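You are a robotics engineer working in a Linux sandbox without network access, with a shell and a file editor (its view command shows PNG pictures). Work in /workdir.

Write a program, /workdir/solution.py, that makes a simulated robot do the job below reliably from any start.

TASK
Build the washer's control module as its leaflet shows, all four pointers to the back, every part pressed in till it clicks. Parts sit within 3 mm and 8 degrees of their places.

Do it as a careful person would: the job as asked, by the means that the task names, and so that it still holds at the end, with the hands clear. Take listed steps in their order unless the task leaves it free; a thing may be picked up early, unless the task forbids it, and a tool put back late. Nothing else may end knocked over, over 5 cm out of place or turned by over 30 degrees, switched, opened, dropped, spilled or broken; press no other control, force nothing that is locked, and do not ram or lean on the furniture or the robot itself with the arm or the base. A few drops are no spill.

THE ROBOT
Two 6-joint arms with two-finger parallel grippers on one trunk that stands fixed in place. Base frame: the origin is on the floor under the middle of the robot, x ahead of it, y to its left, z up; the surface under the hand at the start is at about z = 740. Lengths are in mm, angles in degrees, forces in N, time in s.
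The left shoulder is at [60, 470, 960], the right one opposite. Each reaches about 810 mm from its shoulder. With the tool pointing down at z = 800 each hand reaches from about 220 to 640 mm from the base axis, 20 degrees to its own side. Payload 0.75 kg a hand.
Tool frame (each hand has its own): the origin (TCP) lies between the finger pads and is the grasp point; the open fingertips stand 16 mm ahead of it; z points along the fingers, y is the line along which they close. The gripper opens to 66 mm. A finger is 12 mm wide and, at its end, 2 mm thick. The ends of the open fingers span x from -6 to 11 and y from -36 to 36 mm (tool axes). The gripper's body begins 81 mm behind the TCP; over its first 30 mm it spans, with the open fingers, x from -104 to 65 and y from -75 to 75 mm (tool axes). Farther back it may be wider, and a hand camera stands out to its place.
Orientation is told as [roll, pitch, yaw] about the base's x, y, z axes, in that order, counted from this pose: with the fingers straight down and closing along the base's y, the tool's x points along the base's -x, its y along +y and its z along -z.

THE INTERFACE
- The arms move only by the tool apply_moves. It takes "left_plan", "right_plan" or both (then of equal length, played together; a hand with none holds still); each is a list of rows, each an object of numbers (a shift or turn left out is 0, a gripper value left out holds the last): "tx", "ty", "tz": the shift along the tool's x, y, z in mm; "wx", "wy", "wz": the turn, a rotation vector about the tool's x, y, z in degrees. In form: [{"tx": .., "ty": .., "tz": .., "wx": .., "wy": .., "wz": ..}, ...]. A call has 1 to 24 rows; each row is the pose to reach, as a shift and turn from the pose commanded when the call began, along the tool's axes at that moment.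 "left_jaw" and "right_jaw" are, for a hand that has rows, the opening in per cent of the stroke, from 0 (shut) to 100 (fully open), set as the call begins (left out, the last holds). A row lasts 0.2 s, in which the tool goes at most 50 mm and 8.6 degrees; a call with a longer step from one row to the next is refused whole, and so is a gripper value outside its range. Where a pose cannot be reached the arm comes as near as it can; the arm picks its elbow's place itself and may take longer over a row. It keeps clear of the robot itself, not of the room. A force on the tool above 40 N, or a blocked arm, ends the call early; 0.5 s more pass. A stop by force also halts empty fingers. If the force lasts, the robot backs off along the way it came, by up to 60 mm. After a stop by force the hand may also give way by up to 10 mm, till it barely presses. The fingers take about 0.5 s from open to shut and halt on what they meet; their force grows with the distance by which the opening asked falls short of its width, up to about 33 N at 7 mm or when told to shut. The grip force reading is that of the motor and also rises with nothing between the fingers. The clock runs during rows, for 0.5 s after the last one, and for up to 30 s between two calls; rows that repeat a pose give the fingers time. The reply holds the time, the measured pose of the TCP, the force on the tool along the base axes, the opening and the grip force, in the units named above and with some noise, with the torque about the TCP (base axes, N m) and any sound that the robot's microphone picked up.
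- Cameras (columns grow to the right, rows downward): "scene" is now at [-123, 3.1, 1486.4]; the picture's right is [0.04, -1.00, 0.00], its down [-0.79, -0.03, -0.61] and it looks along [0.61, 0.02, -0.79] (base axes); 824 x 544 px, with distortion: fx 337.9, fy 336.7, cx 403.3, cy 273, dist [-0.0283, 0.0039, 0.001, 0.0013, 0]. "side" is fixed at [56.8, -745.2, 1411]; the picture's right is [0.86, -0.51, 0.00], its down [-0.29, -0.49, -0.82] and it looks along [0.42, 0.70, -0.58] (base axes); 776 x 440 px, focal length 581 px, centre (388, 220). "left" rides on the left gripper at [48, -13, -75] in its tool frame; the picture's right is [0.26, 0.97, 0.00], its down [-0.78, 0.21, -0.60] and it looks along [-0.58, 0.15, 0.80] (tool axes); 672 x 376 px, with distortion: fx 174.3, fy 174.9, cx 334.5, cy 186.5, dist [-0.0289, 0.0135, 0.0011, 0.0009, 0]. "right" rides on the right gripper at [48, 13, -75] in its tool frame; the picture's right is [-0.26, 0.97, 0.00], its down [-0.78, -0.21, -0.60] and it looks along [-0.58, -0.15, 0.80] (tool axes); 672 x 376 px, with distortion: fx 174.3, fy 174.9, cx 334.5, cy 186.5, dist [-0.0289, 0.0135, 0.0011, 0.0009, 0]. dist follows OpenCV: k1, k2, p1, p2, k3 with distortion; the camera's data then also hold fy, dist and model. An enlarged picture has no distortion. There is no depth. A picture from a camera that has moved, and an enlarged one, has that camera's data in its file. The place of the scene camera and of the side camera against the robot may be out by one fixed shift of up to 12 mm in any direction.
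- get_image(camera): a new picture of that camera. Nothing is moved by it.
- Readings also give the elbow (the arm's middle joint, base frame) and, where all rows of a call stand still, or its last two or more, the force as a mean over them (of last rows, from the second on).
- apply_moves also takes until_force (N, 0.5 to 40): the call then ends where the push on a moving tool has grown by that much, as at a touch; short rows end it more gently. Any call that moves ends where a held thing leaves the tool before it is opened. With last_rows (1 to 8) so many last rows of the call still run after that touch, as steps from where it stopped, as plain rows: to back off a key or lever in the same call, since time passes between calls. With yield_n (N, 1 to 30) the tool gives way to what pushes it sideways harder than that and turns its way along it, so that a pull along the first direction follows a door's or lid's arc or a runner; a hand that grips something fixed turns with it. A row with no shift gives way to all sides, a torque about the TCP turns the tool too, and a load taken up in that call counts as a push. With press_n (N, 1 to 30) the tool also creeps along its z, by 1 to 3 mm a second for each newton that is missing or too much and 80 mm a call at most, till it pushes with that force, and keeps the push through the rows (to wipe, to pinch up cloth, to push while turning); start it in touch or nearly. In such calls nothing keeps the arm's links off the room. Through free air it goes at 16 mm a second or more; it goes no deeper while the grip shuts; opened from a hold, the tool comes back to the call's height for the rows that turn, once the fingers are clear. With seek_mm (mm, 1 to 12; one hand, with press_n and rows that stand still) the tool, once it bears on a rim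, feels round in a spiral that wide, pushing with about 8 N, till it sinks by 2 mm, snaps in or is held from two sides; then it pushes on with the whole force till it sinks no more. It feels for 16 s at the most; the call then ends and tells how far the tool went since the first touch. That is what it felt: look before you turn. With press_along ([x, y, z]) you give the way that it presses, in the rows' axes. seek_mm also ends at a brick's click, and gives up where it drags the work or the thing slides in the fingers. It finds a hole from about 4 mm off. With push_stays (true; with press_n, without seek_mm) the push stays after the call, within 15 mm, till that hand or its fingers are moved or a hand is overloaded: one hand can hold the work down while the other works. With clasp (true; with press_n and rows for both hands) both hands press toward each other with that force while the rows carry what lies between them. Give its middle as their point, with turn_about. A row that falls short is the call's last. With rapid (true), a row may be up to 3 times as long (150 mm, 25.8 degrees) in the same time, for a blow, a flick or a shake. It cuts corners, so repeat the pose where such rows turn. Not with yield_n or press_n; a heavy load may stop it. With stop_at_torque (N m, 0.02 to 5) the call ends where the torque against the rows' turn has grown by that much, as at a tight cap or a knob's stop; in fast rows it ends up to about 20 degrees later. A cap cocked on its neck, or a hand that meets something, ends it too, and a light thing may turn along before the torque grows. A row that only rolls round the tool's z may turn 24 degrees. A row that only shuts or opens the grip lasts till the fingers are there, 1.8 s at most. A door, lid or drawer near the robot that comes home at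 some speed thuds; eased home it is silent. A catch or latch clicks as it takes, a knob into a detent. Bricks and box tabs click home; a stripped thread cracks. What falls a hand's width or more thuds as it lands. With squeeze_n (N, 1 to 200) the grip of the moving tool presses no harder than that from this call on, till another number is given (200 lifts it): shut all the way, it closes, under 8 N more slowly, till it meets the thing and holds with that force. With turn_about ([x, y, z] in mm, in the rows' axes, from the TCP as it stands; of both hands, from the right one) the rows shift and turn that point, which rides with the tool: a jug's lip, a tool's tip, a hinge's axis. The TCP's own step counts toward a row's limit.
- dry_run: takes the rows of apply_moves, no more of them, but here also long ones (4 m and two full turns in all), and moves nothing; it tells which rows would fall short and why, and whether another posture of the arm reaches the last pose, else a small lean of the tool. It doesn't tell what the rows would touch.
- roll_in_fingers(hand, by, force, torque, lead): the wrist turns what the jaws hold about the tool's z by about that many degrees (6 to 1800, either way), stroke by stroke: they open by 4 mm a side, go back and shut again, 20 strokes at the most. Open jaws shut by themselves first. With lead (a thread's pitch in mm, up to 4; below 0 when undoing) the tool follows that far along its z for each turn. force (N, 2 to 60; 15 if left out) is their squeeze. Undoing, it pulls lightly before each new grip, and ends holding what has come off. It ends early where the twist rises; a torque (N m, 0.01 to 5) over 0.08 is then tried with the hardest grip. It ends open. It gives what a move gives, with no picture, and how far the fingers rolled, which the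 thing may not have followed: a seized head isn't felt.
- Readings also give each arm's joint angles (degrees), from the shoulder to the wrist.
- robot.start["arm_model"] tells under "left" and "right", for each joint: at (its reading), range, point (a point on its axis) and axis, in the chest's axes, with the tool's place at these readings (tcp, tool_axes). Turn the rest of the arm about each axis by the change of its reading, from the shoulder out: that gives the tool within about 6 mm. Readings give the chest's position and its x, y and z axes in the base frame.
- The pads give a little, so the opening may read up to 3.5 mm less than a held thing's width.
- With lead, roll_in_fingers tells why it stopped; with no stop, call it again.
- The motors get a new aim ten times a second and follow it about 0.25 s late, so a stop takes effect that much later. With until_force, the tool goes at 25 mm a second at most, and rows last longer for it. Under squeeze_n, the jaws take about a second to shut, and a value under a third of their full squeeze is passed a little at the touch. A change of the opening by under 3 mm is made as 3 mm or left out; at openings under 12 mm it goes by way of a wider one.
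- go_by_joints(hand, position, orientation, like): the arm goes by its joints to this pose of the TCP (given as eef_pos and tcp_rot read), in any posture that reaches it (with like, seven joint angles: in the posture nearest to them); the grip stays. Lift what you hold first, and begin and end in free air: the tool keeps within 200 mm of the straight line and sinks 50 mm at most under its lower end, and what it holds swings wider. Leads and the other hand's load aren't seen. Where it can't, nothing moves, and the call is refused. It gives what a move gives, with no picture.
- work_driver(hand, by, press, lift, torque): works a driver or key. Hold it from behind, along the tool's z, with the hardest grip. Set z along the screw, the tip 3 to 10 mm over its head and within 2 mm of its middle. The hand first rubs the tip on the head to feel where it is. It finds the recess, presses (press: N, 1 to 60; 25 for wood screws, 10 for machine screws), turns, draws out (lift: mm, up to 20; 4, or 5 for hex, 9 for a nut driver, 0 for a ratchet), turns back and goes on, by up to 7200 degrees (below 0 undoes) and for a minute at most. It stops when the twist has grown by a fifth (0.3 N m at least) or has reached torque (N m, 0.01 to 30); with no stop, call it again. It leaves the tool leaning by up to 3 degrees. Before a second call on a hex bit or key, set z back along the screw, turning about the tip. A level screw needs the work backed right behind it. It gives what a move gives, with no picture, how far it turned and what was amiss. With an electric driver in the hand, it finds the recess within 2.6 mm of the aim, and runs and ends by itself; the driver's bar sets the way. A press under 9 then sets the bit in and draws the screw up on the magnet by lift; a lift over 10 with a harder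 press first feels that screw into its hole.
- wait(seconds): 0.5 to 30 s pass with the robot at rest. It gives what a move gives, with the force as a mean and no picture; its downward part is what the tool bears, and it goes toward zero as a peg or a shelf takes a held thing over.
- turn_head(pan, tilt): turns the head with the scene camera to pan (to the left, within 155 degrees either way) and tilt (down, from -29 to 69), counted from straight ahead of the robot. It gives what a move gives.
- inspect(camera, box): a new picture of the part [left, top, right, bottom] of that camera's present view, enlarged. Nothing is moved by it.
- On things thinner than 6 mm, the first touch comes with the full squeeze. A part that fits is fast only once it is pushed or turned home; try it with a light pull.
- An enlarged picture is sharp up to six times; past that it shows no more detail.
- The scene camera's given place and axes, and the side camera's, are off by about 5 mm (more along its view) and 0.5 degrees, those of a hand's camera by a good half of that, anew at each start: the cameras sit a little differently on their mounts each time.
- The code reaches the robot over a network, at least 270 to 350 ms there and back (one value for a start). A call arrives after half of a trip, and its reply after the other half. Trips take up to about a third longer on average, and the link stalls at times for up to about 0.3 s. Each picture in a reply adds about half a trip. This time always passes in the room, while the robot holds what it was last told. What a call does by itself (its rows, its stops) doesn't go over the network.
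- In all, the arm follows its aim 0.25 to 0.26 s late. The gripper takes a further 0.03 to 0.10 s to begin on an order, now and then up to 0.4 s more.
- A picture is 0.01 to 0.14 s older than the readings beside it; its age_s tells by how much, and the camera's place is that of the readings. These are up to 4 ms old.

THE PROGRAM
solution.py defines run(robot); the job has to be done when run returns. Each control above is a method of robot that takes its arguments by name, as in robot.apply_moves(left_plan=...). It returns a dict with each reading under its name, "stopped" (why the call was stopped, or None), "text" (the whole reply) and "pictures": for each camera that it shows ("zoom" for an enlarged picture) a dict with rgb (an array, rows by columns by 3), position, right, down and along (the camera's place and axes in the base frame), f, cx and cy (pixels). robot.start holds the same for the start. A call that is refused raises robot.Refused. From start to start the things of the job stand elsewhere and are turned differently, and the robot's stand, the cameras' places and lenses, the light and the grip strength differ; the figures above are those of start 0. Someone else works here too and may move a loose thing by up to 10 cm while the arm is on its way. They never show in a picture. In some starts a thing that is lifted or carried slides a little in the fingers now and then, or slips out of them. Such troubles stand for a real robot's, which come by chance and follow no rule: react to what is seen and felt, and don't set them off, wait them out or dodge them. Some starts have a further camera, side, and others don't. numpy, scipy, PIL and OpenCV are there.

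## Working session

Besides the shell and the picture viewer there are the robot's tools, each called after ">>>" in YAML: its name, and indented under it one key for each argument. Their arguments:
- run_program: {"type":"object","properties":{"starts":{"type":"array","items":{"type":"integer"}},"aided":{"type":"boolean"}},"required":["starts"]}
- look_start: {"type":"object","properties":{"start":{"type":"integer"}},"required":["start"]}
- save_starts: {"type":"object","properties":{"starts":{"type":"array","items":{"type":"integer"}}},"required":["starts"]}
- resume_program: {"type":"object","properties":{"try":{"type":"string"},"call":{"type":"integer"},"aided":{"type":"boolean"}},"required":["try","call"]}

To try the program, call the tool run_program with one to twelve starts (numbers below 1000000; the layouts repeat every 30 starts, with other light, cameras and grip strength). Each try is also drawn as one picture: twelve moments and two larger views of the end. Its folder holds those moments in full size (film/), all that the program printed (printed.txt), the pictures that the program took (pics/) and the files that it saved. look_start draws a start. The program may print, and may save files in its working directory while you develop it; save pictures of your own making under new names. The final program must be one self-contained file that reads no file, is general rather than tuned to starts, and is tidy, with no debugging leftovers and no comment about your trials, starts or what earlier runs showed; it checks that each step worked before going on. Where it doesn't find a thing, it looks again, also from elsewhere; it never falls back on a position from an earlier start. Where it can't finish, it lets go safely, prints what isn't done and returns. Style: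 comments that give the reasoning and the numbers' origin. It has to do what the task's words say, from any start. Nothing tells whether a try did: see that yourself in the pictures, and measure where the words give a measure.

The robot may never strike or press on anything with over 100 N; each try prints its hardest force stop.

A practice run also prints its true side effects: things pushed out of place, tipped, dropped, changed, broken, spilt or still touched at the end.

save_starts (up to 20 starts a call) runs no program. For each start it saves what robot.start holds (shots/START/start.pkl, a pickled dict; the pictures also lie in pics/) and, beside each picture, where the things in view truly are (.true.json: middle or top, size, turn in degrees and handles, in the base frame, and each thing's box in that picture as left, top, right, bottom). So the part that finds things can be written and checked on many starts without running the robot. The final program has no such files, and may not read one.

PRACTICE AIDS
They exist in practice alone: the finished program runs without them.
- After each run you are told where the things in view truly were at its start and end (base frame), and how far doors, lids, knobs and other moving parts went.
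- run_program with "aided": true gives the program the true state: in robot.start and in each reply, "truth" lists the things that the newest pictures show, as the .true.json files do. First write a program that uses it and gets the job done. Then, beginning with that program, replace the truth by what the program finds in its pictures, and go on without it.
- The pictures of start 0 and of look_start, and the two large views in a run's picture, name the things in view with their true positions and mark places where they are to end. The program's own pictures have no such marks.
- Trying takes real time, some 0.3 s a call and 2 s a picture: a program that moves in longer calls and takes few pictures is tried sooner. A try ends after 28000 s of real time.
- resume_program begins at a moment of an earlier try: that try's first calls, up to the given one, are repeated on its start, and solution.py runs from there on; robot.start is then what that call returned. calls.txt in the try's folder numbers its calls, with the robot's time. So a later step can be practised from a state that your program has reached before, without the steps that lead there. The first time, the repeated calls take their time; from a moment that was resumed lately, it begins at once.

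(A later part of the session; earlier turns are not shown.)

```bash
cd /workdir && cat src/d_view.py src/e_arm.py
```

```text
# ---------------------------------------------------------------------------------------------
# Pictures, and fitting shapes to them by their edges.
# ---------------------------------------------------------------------------------------------

class View:
    """A picture without distortion. T is the camera's pose: x right, y down, z along."""

    def __init__(self, picture):
        self.rgb = np.ascontiguousarray(picture["rgb"])
        self.f, self.centre = float(picture["f"]), np.array([picture["cx"], picture["cy"]], float)
        axes = np.c_[picture["right"], picture["down"], picture["along"]]
        self.T = pose(Rotation.from_matrix(axes).as_matrix(), picture["position"])
        self.height, self.width = self.rgb.shape[:2]
        if picture.get("dist") is not None:
            K = np.array([[self.f, 0, self.centre[0]],
                          [0, picture.get("fy", self.f), self.centre[1]], [0, 0, 1]])
            plain = K.copy()
            plain[1, 1] = self.f
            self.rgb = cv2.undistort(self.rgb, K, np.asarray(picture["dist"], float), None, plain)
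        self.image = cv2.GaussianBlur(self.rgb.astype(np.float32), (0, 0), 0.8)
        self.covers = []               # what stands before this camera itself
        self.white = np.full(3, 200.0)  # how white looks to it

    def lens(self):
        return np.array([[self.f, 0, self.centre[0]], [0, self.f, self.centre[1]], [0, 0, 1]])

    def facing(self, point, size, grain):
        """What this camera would show if turned to a point: size mm, at grain mm to a pixel."""
        eye, count = self.T[:3, 3], int(size / grain)
        along = unit(point - eye)
        right = unit(np.cross(self.T[:3, 1], along))
        axes = np.c_[right, np.cross(along, right), along]
        f = np.linalg.norm(point - eye) / grain
        fine = int(np.clip(self.f / f, 1, 4))  # drawn finer first, so that no detail aliases
        middle = (count * fine - 1) / 2
        back = self.lens() @ self.T[:3, :3].T @ axes @ np.linalg.inv(
            [[f * fine, 0, middle], [0, f * fine, middle], [0, 0, 1]])
        rgb = cv2.warpPerspective(self.rgb, back, (count * fine,) * 2,
                                  flags=cv2.INTER_LINEAR | cv2.WARP_INVERSE_MAP)
        return self.derived(cv2.resize(rgb, (count, count), interpolation=cv2.INTER_AREA), f,
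                            np.full(2, (count - 1) / 2), axes)

    def scaled(self, scale):
        rgb = cv2.resize(self.rgb, None, fx=scale, fy=scale, interpolation=cv2.INTER_AREA)
        return self.derived(rgb, self.f * scale, (self.centre + 0.5) * scale - 0.5, self.T[:3, :3])

    def derived(self, rgb, f, centre, axes):
        view = View(dict(rgb=rgb, f=f, cx=centre[0], cy=centre[1], position=self.T[:3, 3],
                         right=axes[:, 0], down=axes[:, 1], along=axes[:, 2]))
        view.covers, view.white = self.covers, self.white
        return view

    def outline(self, corners):
        """The outline of a convex solid, cut off 10 mm before the camera, in 1/16 pixels."""
        seen = (corners - self.T[:3, 3]) @ self.T[:3, :3]
        near = seen[:, 2] < 10
        if near.all():
            return np.full((1, 1, 2), -99, np.int32)
        if near.any():
            a, way = seen[near][:, None], seen[~near] - seen[near][:, None]
            seen = np.r_[seen[~near], (a + way * (10 - a[..., 2:]) / way[..., 2:]).reshape(-1, 3)]
        return cv2.convexHull((self.pixels(seen) * 16).round().astype(np.int32))

    def paint(self, image, corners, value):
        cv2.fillConvexPoly(image, self.outline(corners), value, shift=4)

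    def cast(self, shape, T, depth, labels, label):
        """Draws a shape into a picture of depths, and label(colour) where it is the nearest."""
        into = inverse(T) @ self.T
        for corners, planes, colour in shape.solids:
            u, v, width, height = cv2.boundingRect(self.outline(apply(T, corners)) // 16)
            us = np.arange(max(u, 0), min(u + width + 1, self.width))
            vs = np.arange(max(v, 0), min(v + height + 1, self.height))
            if not (len(us) and len(vs)):
                continue
            across, down = (us - self.centre[0]) / self.f, (vs[:, None] - self.centre[1]) / self.f
            enter, leave = np.float32(0), np.float32(1e5)
            for (nx, ny, nz), outside in zip(planes[:, :3] @ into[:3, :3],
                                             planes[:, :3] @ into[:3, 3] + planes[:, 3]):
                rate = np.float32(nx * across + nz + 1e-7) + np.float32(ny * down)
                cross = np.float32(-outside) / np.where(rate == 0, np.float32(1e-9), rate)
                enter = np.maximum(enter, np.where(rate < 0, cross, 0))
                leave = np.minimum(leave, np.where(rate < 0, 1e5, cross))
            window = np.s_[vs[0]:vs[-1] + 1, us[0]:us[-1] + 1]
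            front = (enter < leave) & (enter < depth[window])
            depth[window][front], labels[window][front] = enter[front], label(colour)

    def pixels(self, points):
        """Where points, given in the camera's axes, lie in the picture."""
        return points[..., :2] / np.maximum(points[..., 2:], 1.0) * self.f + self.centre

    def project(self, points):
        return self.pixels(apply(inverse(self.T), points))

    def inside(self, uv, border=0):
        return ((uv[..., 0] >= border) & (uv[..., 0] < self.width - 1 - border)
                & (uv[..., 1] >= border) & (uv[..., 1] < self.height - 1 - border))

    def rays(self, uv):
        flat = (np.asarray(uv, float) - self.centre) / self.f
        return unit(np.concatenate([flat, np.ones_like(flat[..., :1])], -1)) @ self.T[:3, :3].T

    def on_level(self, uv, z):
        rays = self.rays(uv)
        return self.T[:3, 3] + rays * ((z - self.T[2, 3]) / rays[..., 2:])

    def colours(self, uv):
        uv = uv.astype(np.float32).reshape(len(uv), -1, 2)
        return cv2.remap(self.image, uv[..., 0], uv[..., 1], cv2.INTER_LINEAR,
                         borderMode=cv2.BORDER_REPLICATE)


def edge_points(edges, index, along, eye):
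    """Points on edges, moved out over the rounding: to the outline, or to the crease's middle."""
    e = edges[index]
    points = e[:, 0:3] + along[:, None] * (e[:, 3:6] - e[:, 0:3])
    way = unit(e[:, 3:6] - e[:, 0:3])
    sight = eye - points
    middle = unit(e[:, 6:9] + e[:, 9:12])
    across = unit(np.cross(way, sight))
    across *= np.where((across * middle).sum(1) < 0, -1, 1)[:, None]
    outline = ((e[:, 6:9] * sight).sum(1) > 0) != ((e[:, 9:12] * sight).sum(1) > 0)
    return points + e[:, 12:13] * np.where(outline[:, None], across, middle), way, outline


class Samples:
    """Points along those edges of a shape at pose T that a view shows.

    Covers are (shape, pose, margin) of other things that may stand in the way."""

    def __init__(self, view, shape, T, covers=(), spacing=5.0, limit=900):
        edges = shape.edges
        to_camera = inverse(view.T) @ T
        self.eye = eye = inverse(to_camera)[:3, 3]
        sight = unit(eye - (edges[:, 0:3] + edges[:, 3:6]) / 2)
        first, second = (edges[:, 6:9] * sight).sum(1), (edges[:, 9:12] * sight).sum(1)
        shown = np.where(edges[:, 13] > 0, (first > 0) != (second > 0), (first > 0) | (second > 0))
        ends = apply(to_camera, edges[:, :6].reshape(-1, 2, 3))
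        shown &= (edges[:, 14] > 0) & (ends[..., 2].max(1) > 20)
        ends[..., 2] = ends[..., 2].clip(20)
        length = np.linalg.norm(np.diff(view.pixels(ends), axis=1)[:, 0], axis=1)
        count = np.where(shown, np.round(length / spacing + 0.2), 0).clip(0, 300).astype(int)
        index = np.repeat(np.arange(len(edges)), count)
        along = (np.arange(len(index)) - np.repeat(np.cumsum(count) - count, count) + 0.5)
        along = along / count[index]
        points, way, outline = edge_points(edges, index, along, eye)
        seen = apply(to_camera, points)
        keep = np.flatnonzero(view.inside(view.pixels(seen), 4) & (seen[:, 2] > 20))
        keep = keep[::1 + len(keep) // (2 * limit)]
        keep = keep[~shape.hides(points[keep] + 0.3 * unit(eye - points[keep])
                                 + edges[index[keep], 12:13] * unit(eye - points[keep]) * 2, eye)]
        for other, where, margin in covers:
            into = inverse(where) @ T
            keep = keep[~other.hides(apply(into, points[keep]), apply(into, eye), margin)]
        self.index, self.along, self.outline = index[keep], along[keep], outline[keep]
        self.points, self.way, self.weight = points[keep], way[keep], edges[self.index, 14]

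    def place(self, view, T, points=None):
        """The samples' pixels and the unit normals of their edges there."""
        to_camera = inverse(view.T) @ T
        points = self.points if points is None else points
        uv = view.pixels(apply(to_camera, points))
        tangent = unit(view.pixels(apply(to_camera, points + 0.1 * self.way)) - uv)
        return uv, np.c_[-tangent[:, 1], tangent[:, 0]]

    def slopes(self, view, T, normals):
        """How the samples move along their normals per mm and per degree of the shape's motion."""
        to_camera = inverse(view.T) @ T
        p = apply(to_camera, self.points)
        push = np.c_[normals, -(normals * p[:, :2]).sum(1) / p[:, 2]] * (view.f / p[:, 2:])
        push = push @ to_camera[:3, :3]
        return np.c_[push, np.cross(self.points, push) * np.pi / 180]


class Profiles:
    """The colour steps that cross each sample's normal within a reach in pixels."""

    def __init__(self, view, uv, normals, reach):
        steps = np.arange(-reach - 2, reach + 3, dtype=float)
        line = uv[:, None] + steps[:, None] * normals[:, None]
        aside = np.c_[normals[:, 1], -normals[:, 0]][:, None]
        colour = sum(view.colours(line + k * aside) for k in (-2, 0, 2)) / 3
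        step = np.linalg.norm(colour[:, 2:] - colour[:, :-2], axis=2) / 2
        before, here, after = step[:, :-2], step[:, 1:-1], step[:, 2:]
        peak = (here > before) & (here >= after) & view.inside(line[:, 2:-2], 1)
        bend = np.minimum(before - 2 * here + after, -1e-6)
        self.offset = steps[2:-2] + np.clip((before - after) / (2 * bend), -0.5, 0.5)
        # A step counts against the light where it lies, so that dark things have edges too.
        contrast = here / (1.5 + 0.02 * colour[:, 2:-2].mean(2))
        self.strength = np.where(peak, contrast ** 2 / (1 + contrast ** 2), 0) \
            * (1 + 0.15 * np.log1p(contrast))

    def nearest(self, moved, width):
        """For each sample, the offset and the worth of the best step near where it now lies."""
        worth = self.strength * np.exp(-0.5 * ((self.offset - moved[:, None]) / width) ** 2)
        best = worth.argmax(1)
        rows = np.arange(len(best))
        return self.offset[rows, best], worth[rows, best]


def draw(view, shape, T, covers=(), image=None, colour=(0, 255, 255)):  # DEV
    image = view.rgb[..., ::-1].copy() if image is None else image  # DEV
    s = Samples(view, shape, T, covers, 4.0, 4000)  # DEV
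    for u, v in s.place(view, T)[0]:  # DEV
        cv2.circle(image, (int(round(u * 8)), int(round(v * 8))), 5, colour, -1, cv2.LINE_AA, 3)  # DEV
    return image  # DEV


def direction_maps(view, blur):
    """Eight maps of how strongly the picture has an edge of each direction at each place."""
    dx = cv2.Sobel(view.image, cv2.CV_32F, 1, 0) / 8
    dy = cv2.Sobel(view.image, cv2.CV_32F, 0, 1) / 8
    xx, yy, xy = (dx * dx).sum(2), (dy * dy).sum(2), (dx * dy).sum(2)
    contrast = (xx + yy) / (2.0 + 0.03 * view.image.mean(2)) ** 2
    strength = contrast / (1 + contrast)
    angle = 0.5 * np.arctan2(2 * xy, xx - yy)
    spread = np.ones((2 * int(blur) + 1,) * 2, np.uint8)
    maps = [strength * np.cos(angle - k * np.pi / 8) ** 8 for k in range(8)]
    maps = np.array([cv2.GaussianBlur(cv2.dilate(m.astype(np.float32), spread), (0, 0), blur)
                     for m in maps])
    return maps - 0.7 * maps.mean(0)  # clutter has edges of all directions, and earns little


def slide(view, shape, guesses, reach, covers=(), stride=3):
    """Slides the edges of each guessed pose over the picture. Returns (score, pose), best first."""
    maps = direction_maps(view, stride * 0.7)
    reach = int(reach // stride * stride)
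    maps = np.pad(maps, ((0, 0), (reach, reach), (reach, reach)))
    found = []
    for T in guesses:
        samples = Samples(view, shape, T, [*covers, *view.covers], 7.0, 250)
        if len(samples.points) < 12:
            continue
        uv, normals = samples.place(view, T)
        kinds = np.round(np.arctan2(normals[:, 1], normals[:, 0]) / (np.pi / 8)).astype(int) % 8
        total = sum(w * maps[k, v:v + 2 * reach + 1:stride, u:u + 2 * reach + 1:stride]
                    for (u, v), k, w in zip(np.round(uv).astype(int), kinds, samples.weight))
        row, column = np.unravel_index(total.argmax(), total.shape)
        before, after = view.rays([uv.mean(0), uv.mean(0) + np.array([column, row]) * stride - reach])
        swing = rot(np.degrees(np.cross(before, after)))  # a slide is a turn about the camera
        eye = view.T[:3, 3]
        found.append((total.max() / samples.weight.sum(), pose(swing, eye - swing @ eye) @ T))
    return sorted(found, key=lambda item: -item[0])


def fit(views, shape, T, spread, covers=(), widths=(8, 5, 3, 2, 1.5), prior=None):
    """Moves a shape until its edges lie on the pictures' edges.

    spread is the doubt in the prior pose (T, if none is given): six standard deviations along and
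    about the shape's own axes, or their covariance. Returns the pose, the share of the edges that
    the pictures bear out, and the covariance that is left."""
    prior = T if prior is None else prior
    spread = np.asarray(spread, float)
    trust = np.diag(spread ** -2.0) if spread.ndim == 1 else np.linalg.inv(spread)
    share, normal = 0.0, trust
    for width in widths:
        parts = []
        for view in views:
            samples = Samples(view, shape, T, [*covers, *view.covers])
            if len(samples.points) >= 5:
                uv, normals = samples.place(view, T)
                parts.append((samples.slopes(view, T, normals), samples.weight,
                              Profiles(view, uv, normals, int(3 * width) + 1)))
        if not parts:
            return T, 0.0, np.linalg.inv(trust)
        slopes = np.vstack([part[0] for part in parts])
        weight = np.concatenate([part[1] for part in parts])
        off, step = motion_of(inverse(prior) @ T), np.zeros(6)
        for _ in range(5):
            matches = [profiles.nearest(rows @ step, width) for rows, _, profiles in parts]
            offset, worth = (np.concatenate(column) for column in zip(*matches))
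            miss = offset - slopes @ step
            # Neighbouring samples err together: about five count as one measurement.
            w = weight * worth / (1 + (miss / (0.6 * width)) ** 2) / (5 * (0.5 * width) ** 2)
            normal = trust + slopes.T @ (slopes * w[:, None])
            step = np.linalg.solve(normal, slopes.T @ (w * offset) - trust @ off)
        T = T @ nudge(step)
        share = (weight * worth.clip(0, 1)).sum() / weight.sum()
    return T, share, np.linalg.inv(normal)


# ---------------------------------------------------------------------------------------------
# The arms: kinematics, what their readings are out by, and moves that allow for their friction.
# ---------------------------------------------------------------------------------------------

class Trouble(Exception):
    """A step did not go as planned; the job looks again and goes on from what it sees."""


# Link lengths and joint ranges as robot.start["arm_model"] gives them, less a margin of 6 degrees.
UPPER_ARM, ELBOW_OFFSET, FOREARM, HAND = 300.0, 59.55, 300.0, 200.0
JOINT_LOW = np.array([-169, -98, 8, -169, -99, -169.0])
JOINT_HIGH = np.array([169, 64, 172, 169, 120, 169.0])
LINK_TO_TOOL = np.array([[0, 0, 1.0], [0, 1, 0], [-1, 0, 0]])
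HAND_BULK = np.array([corner for box in HAND_BOXES + (((-25, -25, -230), (25, 25, -170)),)
                      for corner in itertools.product(*zip(*box))], float)
ROW_STEP, ROW_TURN = 46.0, 8.0  # a little under what one row may do


def about(axis, angles):
    """Rotation matrices about the x, y or z axis, for an array of angles."""
    c, s = np.cos(np.radians(angles)), np.sin(np.radians(angles))
    R = np.zeros(np.shape(angles) + (3, 3))
    i, j = (axis + 1) % 3, (axis + 2) % 3
    R[..., axis, axis], R[..., i, i], R[..., j, j], R[..., j, i], R[..., i, j] = 1, c, c, s, -s
    return R


def between(A, B, count):
    """Poses on the straight way from A to B, B included."""
    way = turn_of(inverse(A) @ B)
    return [pose(A[:3, :3] @ rot(way * k / count), A[:3, 3] + (B[:3, 3] - A[:3, 3]) * k / count)
            for k in range(1, count + 1)]


def rows_needed(A, B, step=ROW_STEP, turn=ROW_TURN):
    length, angle = distance(A, B)
    return int(max(length / step, angle / turn)) + 1


class Arm:
    """One arm. Joint angles and poses are the true ones unless they are called read or aimed."""

    def __init__(self, robot, name):
        self.robot, self.name, self.side = robot, name, (1 if name == "right" else -1)
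        model = robot.start["arm_model"][name]
        self.shoulder = np.array(robot.start["chest position"]).round() + model["point"][1]
        self.offsets = np.zeros(6)  # true less read joint angles
        self.base = np.eye(4)       # the arm's true stand against its given one
        self.mount = np.eye(4)      # the camera's true place against its given one, in tool axes
        self.picture = robot.start["pictures"][name]
        self.take(robot.start)
        self.camera = inverse(self.given_pose(self.read)) @ View(self.picture).T
        self.aim = self.given_pose(self.read)
        self.jaw = 100.0
        # Aim less reading of each joint after it has turned backward and forward: its friction,
        # and for the shoulder and the elbow the arm's weight. Learnt further on the way.
        self.lag = np.array([[-0.15, -2.45, -0.7, -0.15, -0.2, -0.2],
                             [0.15, -0.3, 0.15, 0.15, 0.2, 0.2]])

    # Kinematics

    def forward(self, q):
        return self.base @ self.given_pose(q)

    def joints(self, T):
        return self.given_joints(inverse(self.base) @ T)

    def given_pose(self, q):
        """The tool's pose as the robot reckons it."""
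        q, s = np.asarray(q, float), self.side
        R = about(2, s * q[0]) @ about(1, q[1])
        place = self.shoulder + R @ (ELBOW_OFFSET, 0, UPPER_ARM)
        R = R @ about(1, q[2] - 90)
        place = place + R[:, 0] * FOREARM
        R = R @ about(0, s * q[3]) @ about(1, q[4]) @ about(0, s * q[5])
        return pose(R @ LINK_TO_TOOL, place + R[:, 0] * HAND)

    def given_joints(self, T):
        """The joint angles of one pose or many, elbow up and wrist bent down; NaN out of reach."""
        wrist = T[..., :3, 3] - HAND * T[..., :3, 2] - self.shoulder
        waist = np.degrees(np.arctan2(wrist[..., 1], wrist[..., 0]))
        upper, skew = np.hypot(UPPER_ARM, ELBOW_OFFSET), np.degrees(np.arctan2(ELBOW_OFFSET,
                                                                              UPPER_ARM))
        cosine = ((wrist ** 2).sum(-1) - upper ** 2 - FOREARM ** 2) / (2 * upper * FOREARM)
        bend = np.arccos(np.where(np.abs(cosine) < 1, cosine, np.nan))
        lean = np.degrees(np.arctan2(np.hypot(wrist[..., 0], wrist[..., 1]), wrist[..., 2])
                          - np.arctan2(FOREARM * np.sin(bend), upper + FOREARM * np.cos(bend)))
        forearm = about(2, waist) @ about(1, lean + np.degrees(bend) - 90)
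        M = np.swapaxes(forearm, -1, -2) @ T[..., :3, :3] @ LINK_TO_TOOL.T
        return np.stack([self.side * waist, lean - skew, np.degrees(bend) + skew,
                         self.side * np.degrees(np.arctan2(M[..., 1, 0], -M[..., 2, 0])),
                         np.degrees(np.arccos(M[..., 0, 0].clip(-1, 1))),
                         self.side * np.degrees(np.arctan2(M[..., 0, 1], M[..., 0, 2]))], -1)

    def strain(self, T):
        """0 for an easy pose, more toward a straight elbow or wrist, infinite out of reach."""
        q = self.joints(T)
        read = q - self.offsets
        with np.errstate(invalid="ignore"):
            fits = ((read > JOINT_LOW) & (read < JOINT_HIGH)).all(-1)
            fits &= (q[..., 2] > 29) & (q[..., 4] > 12) & (np.abs(q[..., 3]) < 115)
        # The robot keeps its hands off its own stand, which dry runs show to reach to about
        # x = 180 and z = 830, and off the arm's foot.
        bulk = np.einsum("...ij,kj->...ki", T[..., :3, :3], HAND_BULK) + T[..., None, :3, 3]
        fits &= ~(((bulk[..., 0] < 200) & (bulk[..., 2] < 855))
                  | (np.linalg.norm((bulk - self.shoulder)[..., :2], axis=-1) < 130)).any(-1)
        cost = ((48 - q[..., 2]).clip(0) / 14) ** 2 + ((30 - q[..., 4]).clip(0) / 14) ** 2 \
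            + ((np.abs(q[..., 3]) - 70).clip(0) / 35) ** 2
        return np.where(fits, cost, np.inf)

    def jacobian(self, q):
        """The TCP's shift (mm) and turn (degrees) in base axes for a degree of each joint."""
        T = self.forward(q)
        moved = [self.forward(q + 0.01 * step) for step in np.eye(6)]
        return 100 * np.array([np.r_[M[:3, 3] - T[:3, 3], turn_of(M @ inverse(T))]
                               for M in moved]).T

    # Readings

    def take(self, reply):
        self.reply = reply
        turn = Rotation.from_euler("xyz", reply[self.name + "_tcp_rot"], degrees=True).as_matrix()
        self.read = self.given_joints(pose(turn @ TOOL_DOWN, reply[self.name + "_eef_pos"]))
        if np.isnan(self.read).any():
            self.read = np.delete(reply[self.name + "_joint angles"], 2)
        self.opening = reply[self.name + "_opening"]
        self.force = np.array(reply[self.name + "_contact_force"], float)

    @property
    def q(self):
        return self.read + self.offsets

    @property
    def T(self):
        return self.forward(self.q)

    def look(self, point, size):
        """An enlarged picture that spans size mm, top to bottom, around a point."""
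        eye = self.eye(self.read)
        view = View(self.robot.inspect(camera=self.name, box=zoom_box(
            self.picture, apply(inverse(eye), point), size))["pictures"]["zoom"])
        self.read = view.read = self.given_joints(view.T @ inverse(self.camera))  # the arm creeps
        view.opening = self.opening
        self.locate(view)
        return view

    def eye(self, read):
        return self.forward(read + self.offsets) @ self.mount @ self.camera

    def locate(self, view):
        """Gives a picture of this hand's camera its true pose, and the fingers that stand in it."""
        view.tool, view.T = self.forward(view.read + self.offsets), self.eye(view.read)
        view.covers = [(fingers_shape(view.opening), view.tool, 1.5)]

    # Moves

    def play(self, aims, jaw=None, **options):
        """Sends aimed poses as rows, in as few calls as may be. Returns what was heard."""
        rows, last = [], self.aim
        for aim in aims:
            rows += between(last, aim, rows_needed(last, aim))
            last = aim
        heard = ""
        while rows:
            back = inverse(self.aim)
            count = next((k for k, row in enumerate(rows[:24]) if
                          k and np.linalg.norm(turn_of(back @ row)) > 160), min(len(rows), 24))
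            plan = {self.name + "_plan": [
                dict(zip(("tx", "ty", "tz", "wx", "wy", "wz"), motion_of(back @ row).tolist()))
                for row in rows[:count]]}
            if jaw is not None:
                self.jaw = plan[self.name + "_jaw"] = float(np.clip(jaw, 0, 100))
            self.take(self.robot.apply_moves(**plan, **options))
            heard += self.reply["text"]
            self.aim, rows = rows[count - 1], rows[count:]
            if self.reply["stopped"]:
                self.aim = self.given_pose(self.read + self.lag.mean(0))
                raise Trouble(f"the {self.name} arm was stopped: {self.reply['stopped']}")
        return heard

    def aims_for(self, path):
        """Aims that make the joints pass through a list of angles in spite of their lag."""
        aims, last = [], self.q
        middle, play = self.lag.mean(0), (self.lag[1] - self.lag[0]) / 2
        for q in path:
            lag = middle + play * np.clip((q - last) / 0.06, -1, 1)
            if not aims:  # take up the slack first, so that all joints start together
                aims.append(self.given_pose(last - self.offsets + lag))
            aims.append(self.given_pose(q - self.offsets + lag))
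            last = q
        if np.isnan(aims).any():
            raise Trouble(f"the {self.name} arm's way leads out of its reach")
        return aims

    def follow(self, path, jaw=None, **options):
        """Goes through a list of joint angles, and learns from where the arm comes to rest."""
        last_step = path[-1] - (path[-2] if len(path) > 1 else self.q)
        aims = self.aims_for(path)
        heard = self.play(aims + aims[-1:], jaw, **options)
        if distance(self.forward(path[-1]), self.T)[0] > 20:
            raise Trouble(f"the {self.name} arm fell short")
        miss = (path[-1] - self.q).clip(-0.5, 0.5)
        for way, turned in enumerate((last_step < -0.4, last_step > 0.4)):
            self.lag[way] += 0.12 * miss * turned
        return heard

    def line(self, T, step=40.0):
        """The joint angles along the straight way to a pose."""
        here = self.T
        return list(self.joints(np.array(between(here, T, rows_needed(here, T, step, 7.0)))))

    def glide(self, T, step=40.0, jaw=None):
        return self.follow(self.line(T, step), jaw)

    def settle(self, T, point=TIP, tolerance=(0.7, 0.7, 0.9), tries=6):
        """Corrects until a point that rides with the tool is where the pose T has it.

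        Each move errs by some tenths of a millimetre, so this may take a few."""
        extra = np.zeros(6)
        for attempt in range(tries + 1):
            miss = apply(T, point) - apply(self.T, point)
            close = np.linalg.norm(miss / tolerance) < 1 and distance(T, self.T)[1] < 1.0
            if close or attempt == tries:
                return close
            # Keep the small turn that the tool has: then fewer joints have to reverse.
            turned = self.T if distance(T, self.T)[1] < 0.6 else T
            goal = self.joints(shift(apply(T, point) - apply(turned, point)) @ turned)
            self.play(self.aims_for([goal + extra])[1:] * 2)
            extra = 0.5 * extra + 0.5 * (goal - self.q).clip(-0.4, 0.4)

    def travel(self, T, height, jaw=None, step=40.0):
        """Goes up until the fingertips are at a height, over to a pose, and down to it."""
        def lifted(P):
            return shift(0, 0, max(height - apply(P, TIP)[2], 0)) @ P
        here, start, end = self.T, lifted(self.T), lifted(T)
        path = self.line(start) if distance(here, start)[0] > 1 else []
        first, last = self.joints(start), self.joints(end)
        if np.isnan(first + last).any():
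            raise Trouble(f"the {self.name} arm cannot rise far enough")
        # Between the two, the joints turn evenly and the hand is raised where that makes it dip.
        count = max(rows_needed(start, end, 38.0, 7.0), int(np.abs(last - first).max() / 9) + 1)
        for k in range(1, count + 1):
            q = first + (last - first) * k / count
            raised = self.joints(lifted(self.forward(q)))
            path.append(raised if np.abs(raised - q).max() < 30 else q)
        if distance(end, T)[0] > 1:
            path += list(self.joints(np.array(between(end, T, rows_needed(end, T, step)))))
        return self.follow(path, jaw)

    def jump(self, T):
        """Goes to a pose in free air by the robot's own means, which makes the aim known again."""
        angles = Rotation.from_matrix(T[:3, :3] @ TOOL_DOWN).as_euler("xyz", degrees=True)
        self.take(self.robot.go_by_joints(hand=self.name, position=T[:3, 3].tolist(),
                                          orientation=angles.tolist(),
                                          like=np.insert(self.given_joints(T), 2, 0).tolist()))
        self.aim = T

    def grip(self, opening, rows=3, **options):
        """Sets the opening in mm. The joints rest in the middle of their play meanwhile."""
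        rest = self.given_pose(self.read + self.lag.mean(0))
        return self.play([rest] * rows, opening / 0.66, **options)


def zoom_box(picture, point, size):
    """The box in a camera's plain picture that spans size mm around a point in its axes."""
    height, width = picture["rgb"].shape[:2]
    flat = point[:2] / max(point[2], 1.0)
    k1, k2 = picture["dist"][:2] if picture.get("dist") is not None else (0, 0)
    square = min(flat @ flat, 4.0)
    centre = flat * (1 + k1 * square + k2 * square ** 2) * picture["f"] \
        + (picture["cx"], picture["cy"])
    span = size * picture["f"] * np.linalg.norm(point) / max(point[2], 1.0) ** 2
    half = np.array([width, height]) / 2 * np.clip(span / height, 1 / 6, 0.9)
    centre = np.clip(centre, half, np.array([width, height]) - half)
    return np.r_[centre - half, centre + half].round().astype(int).tolist()
```

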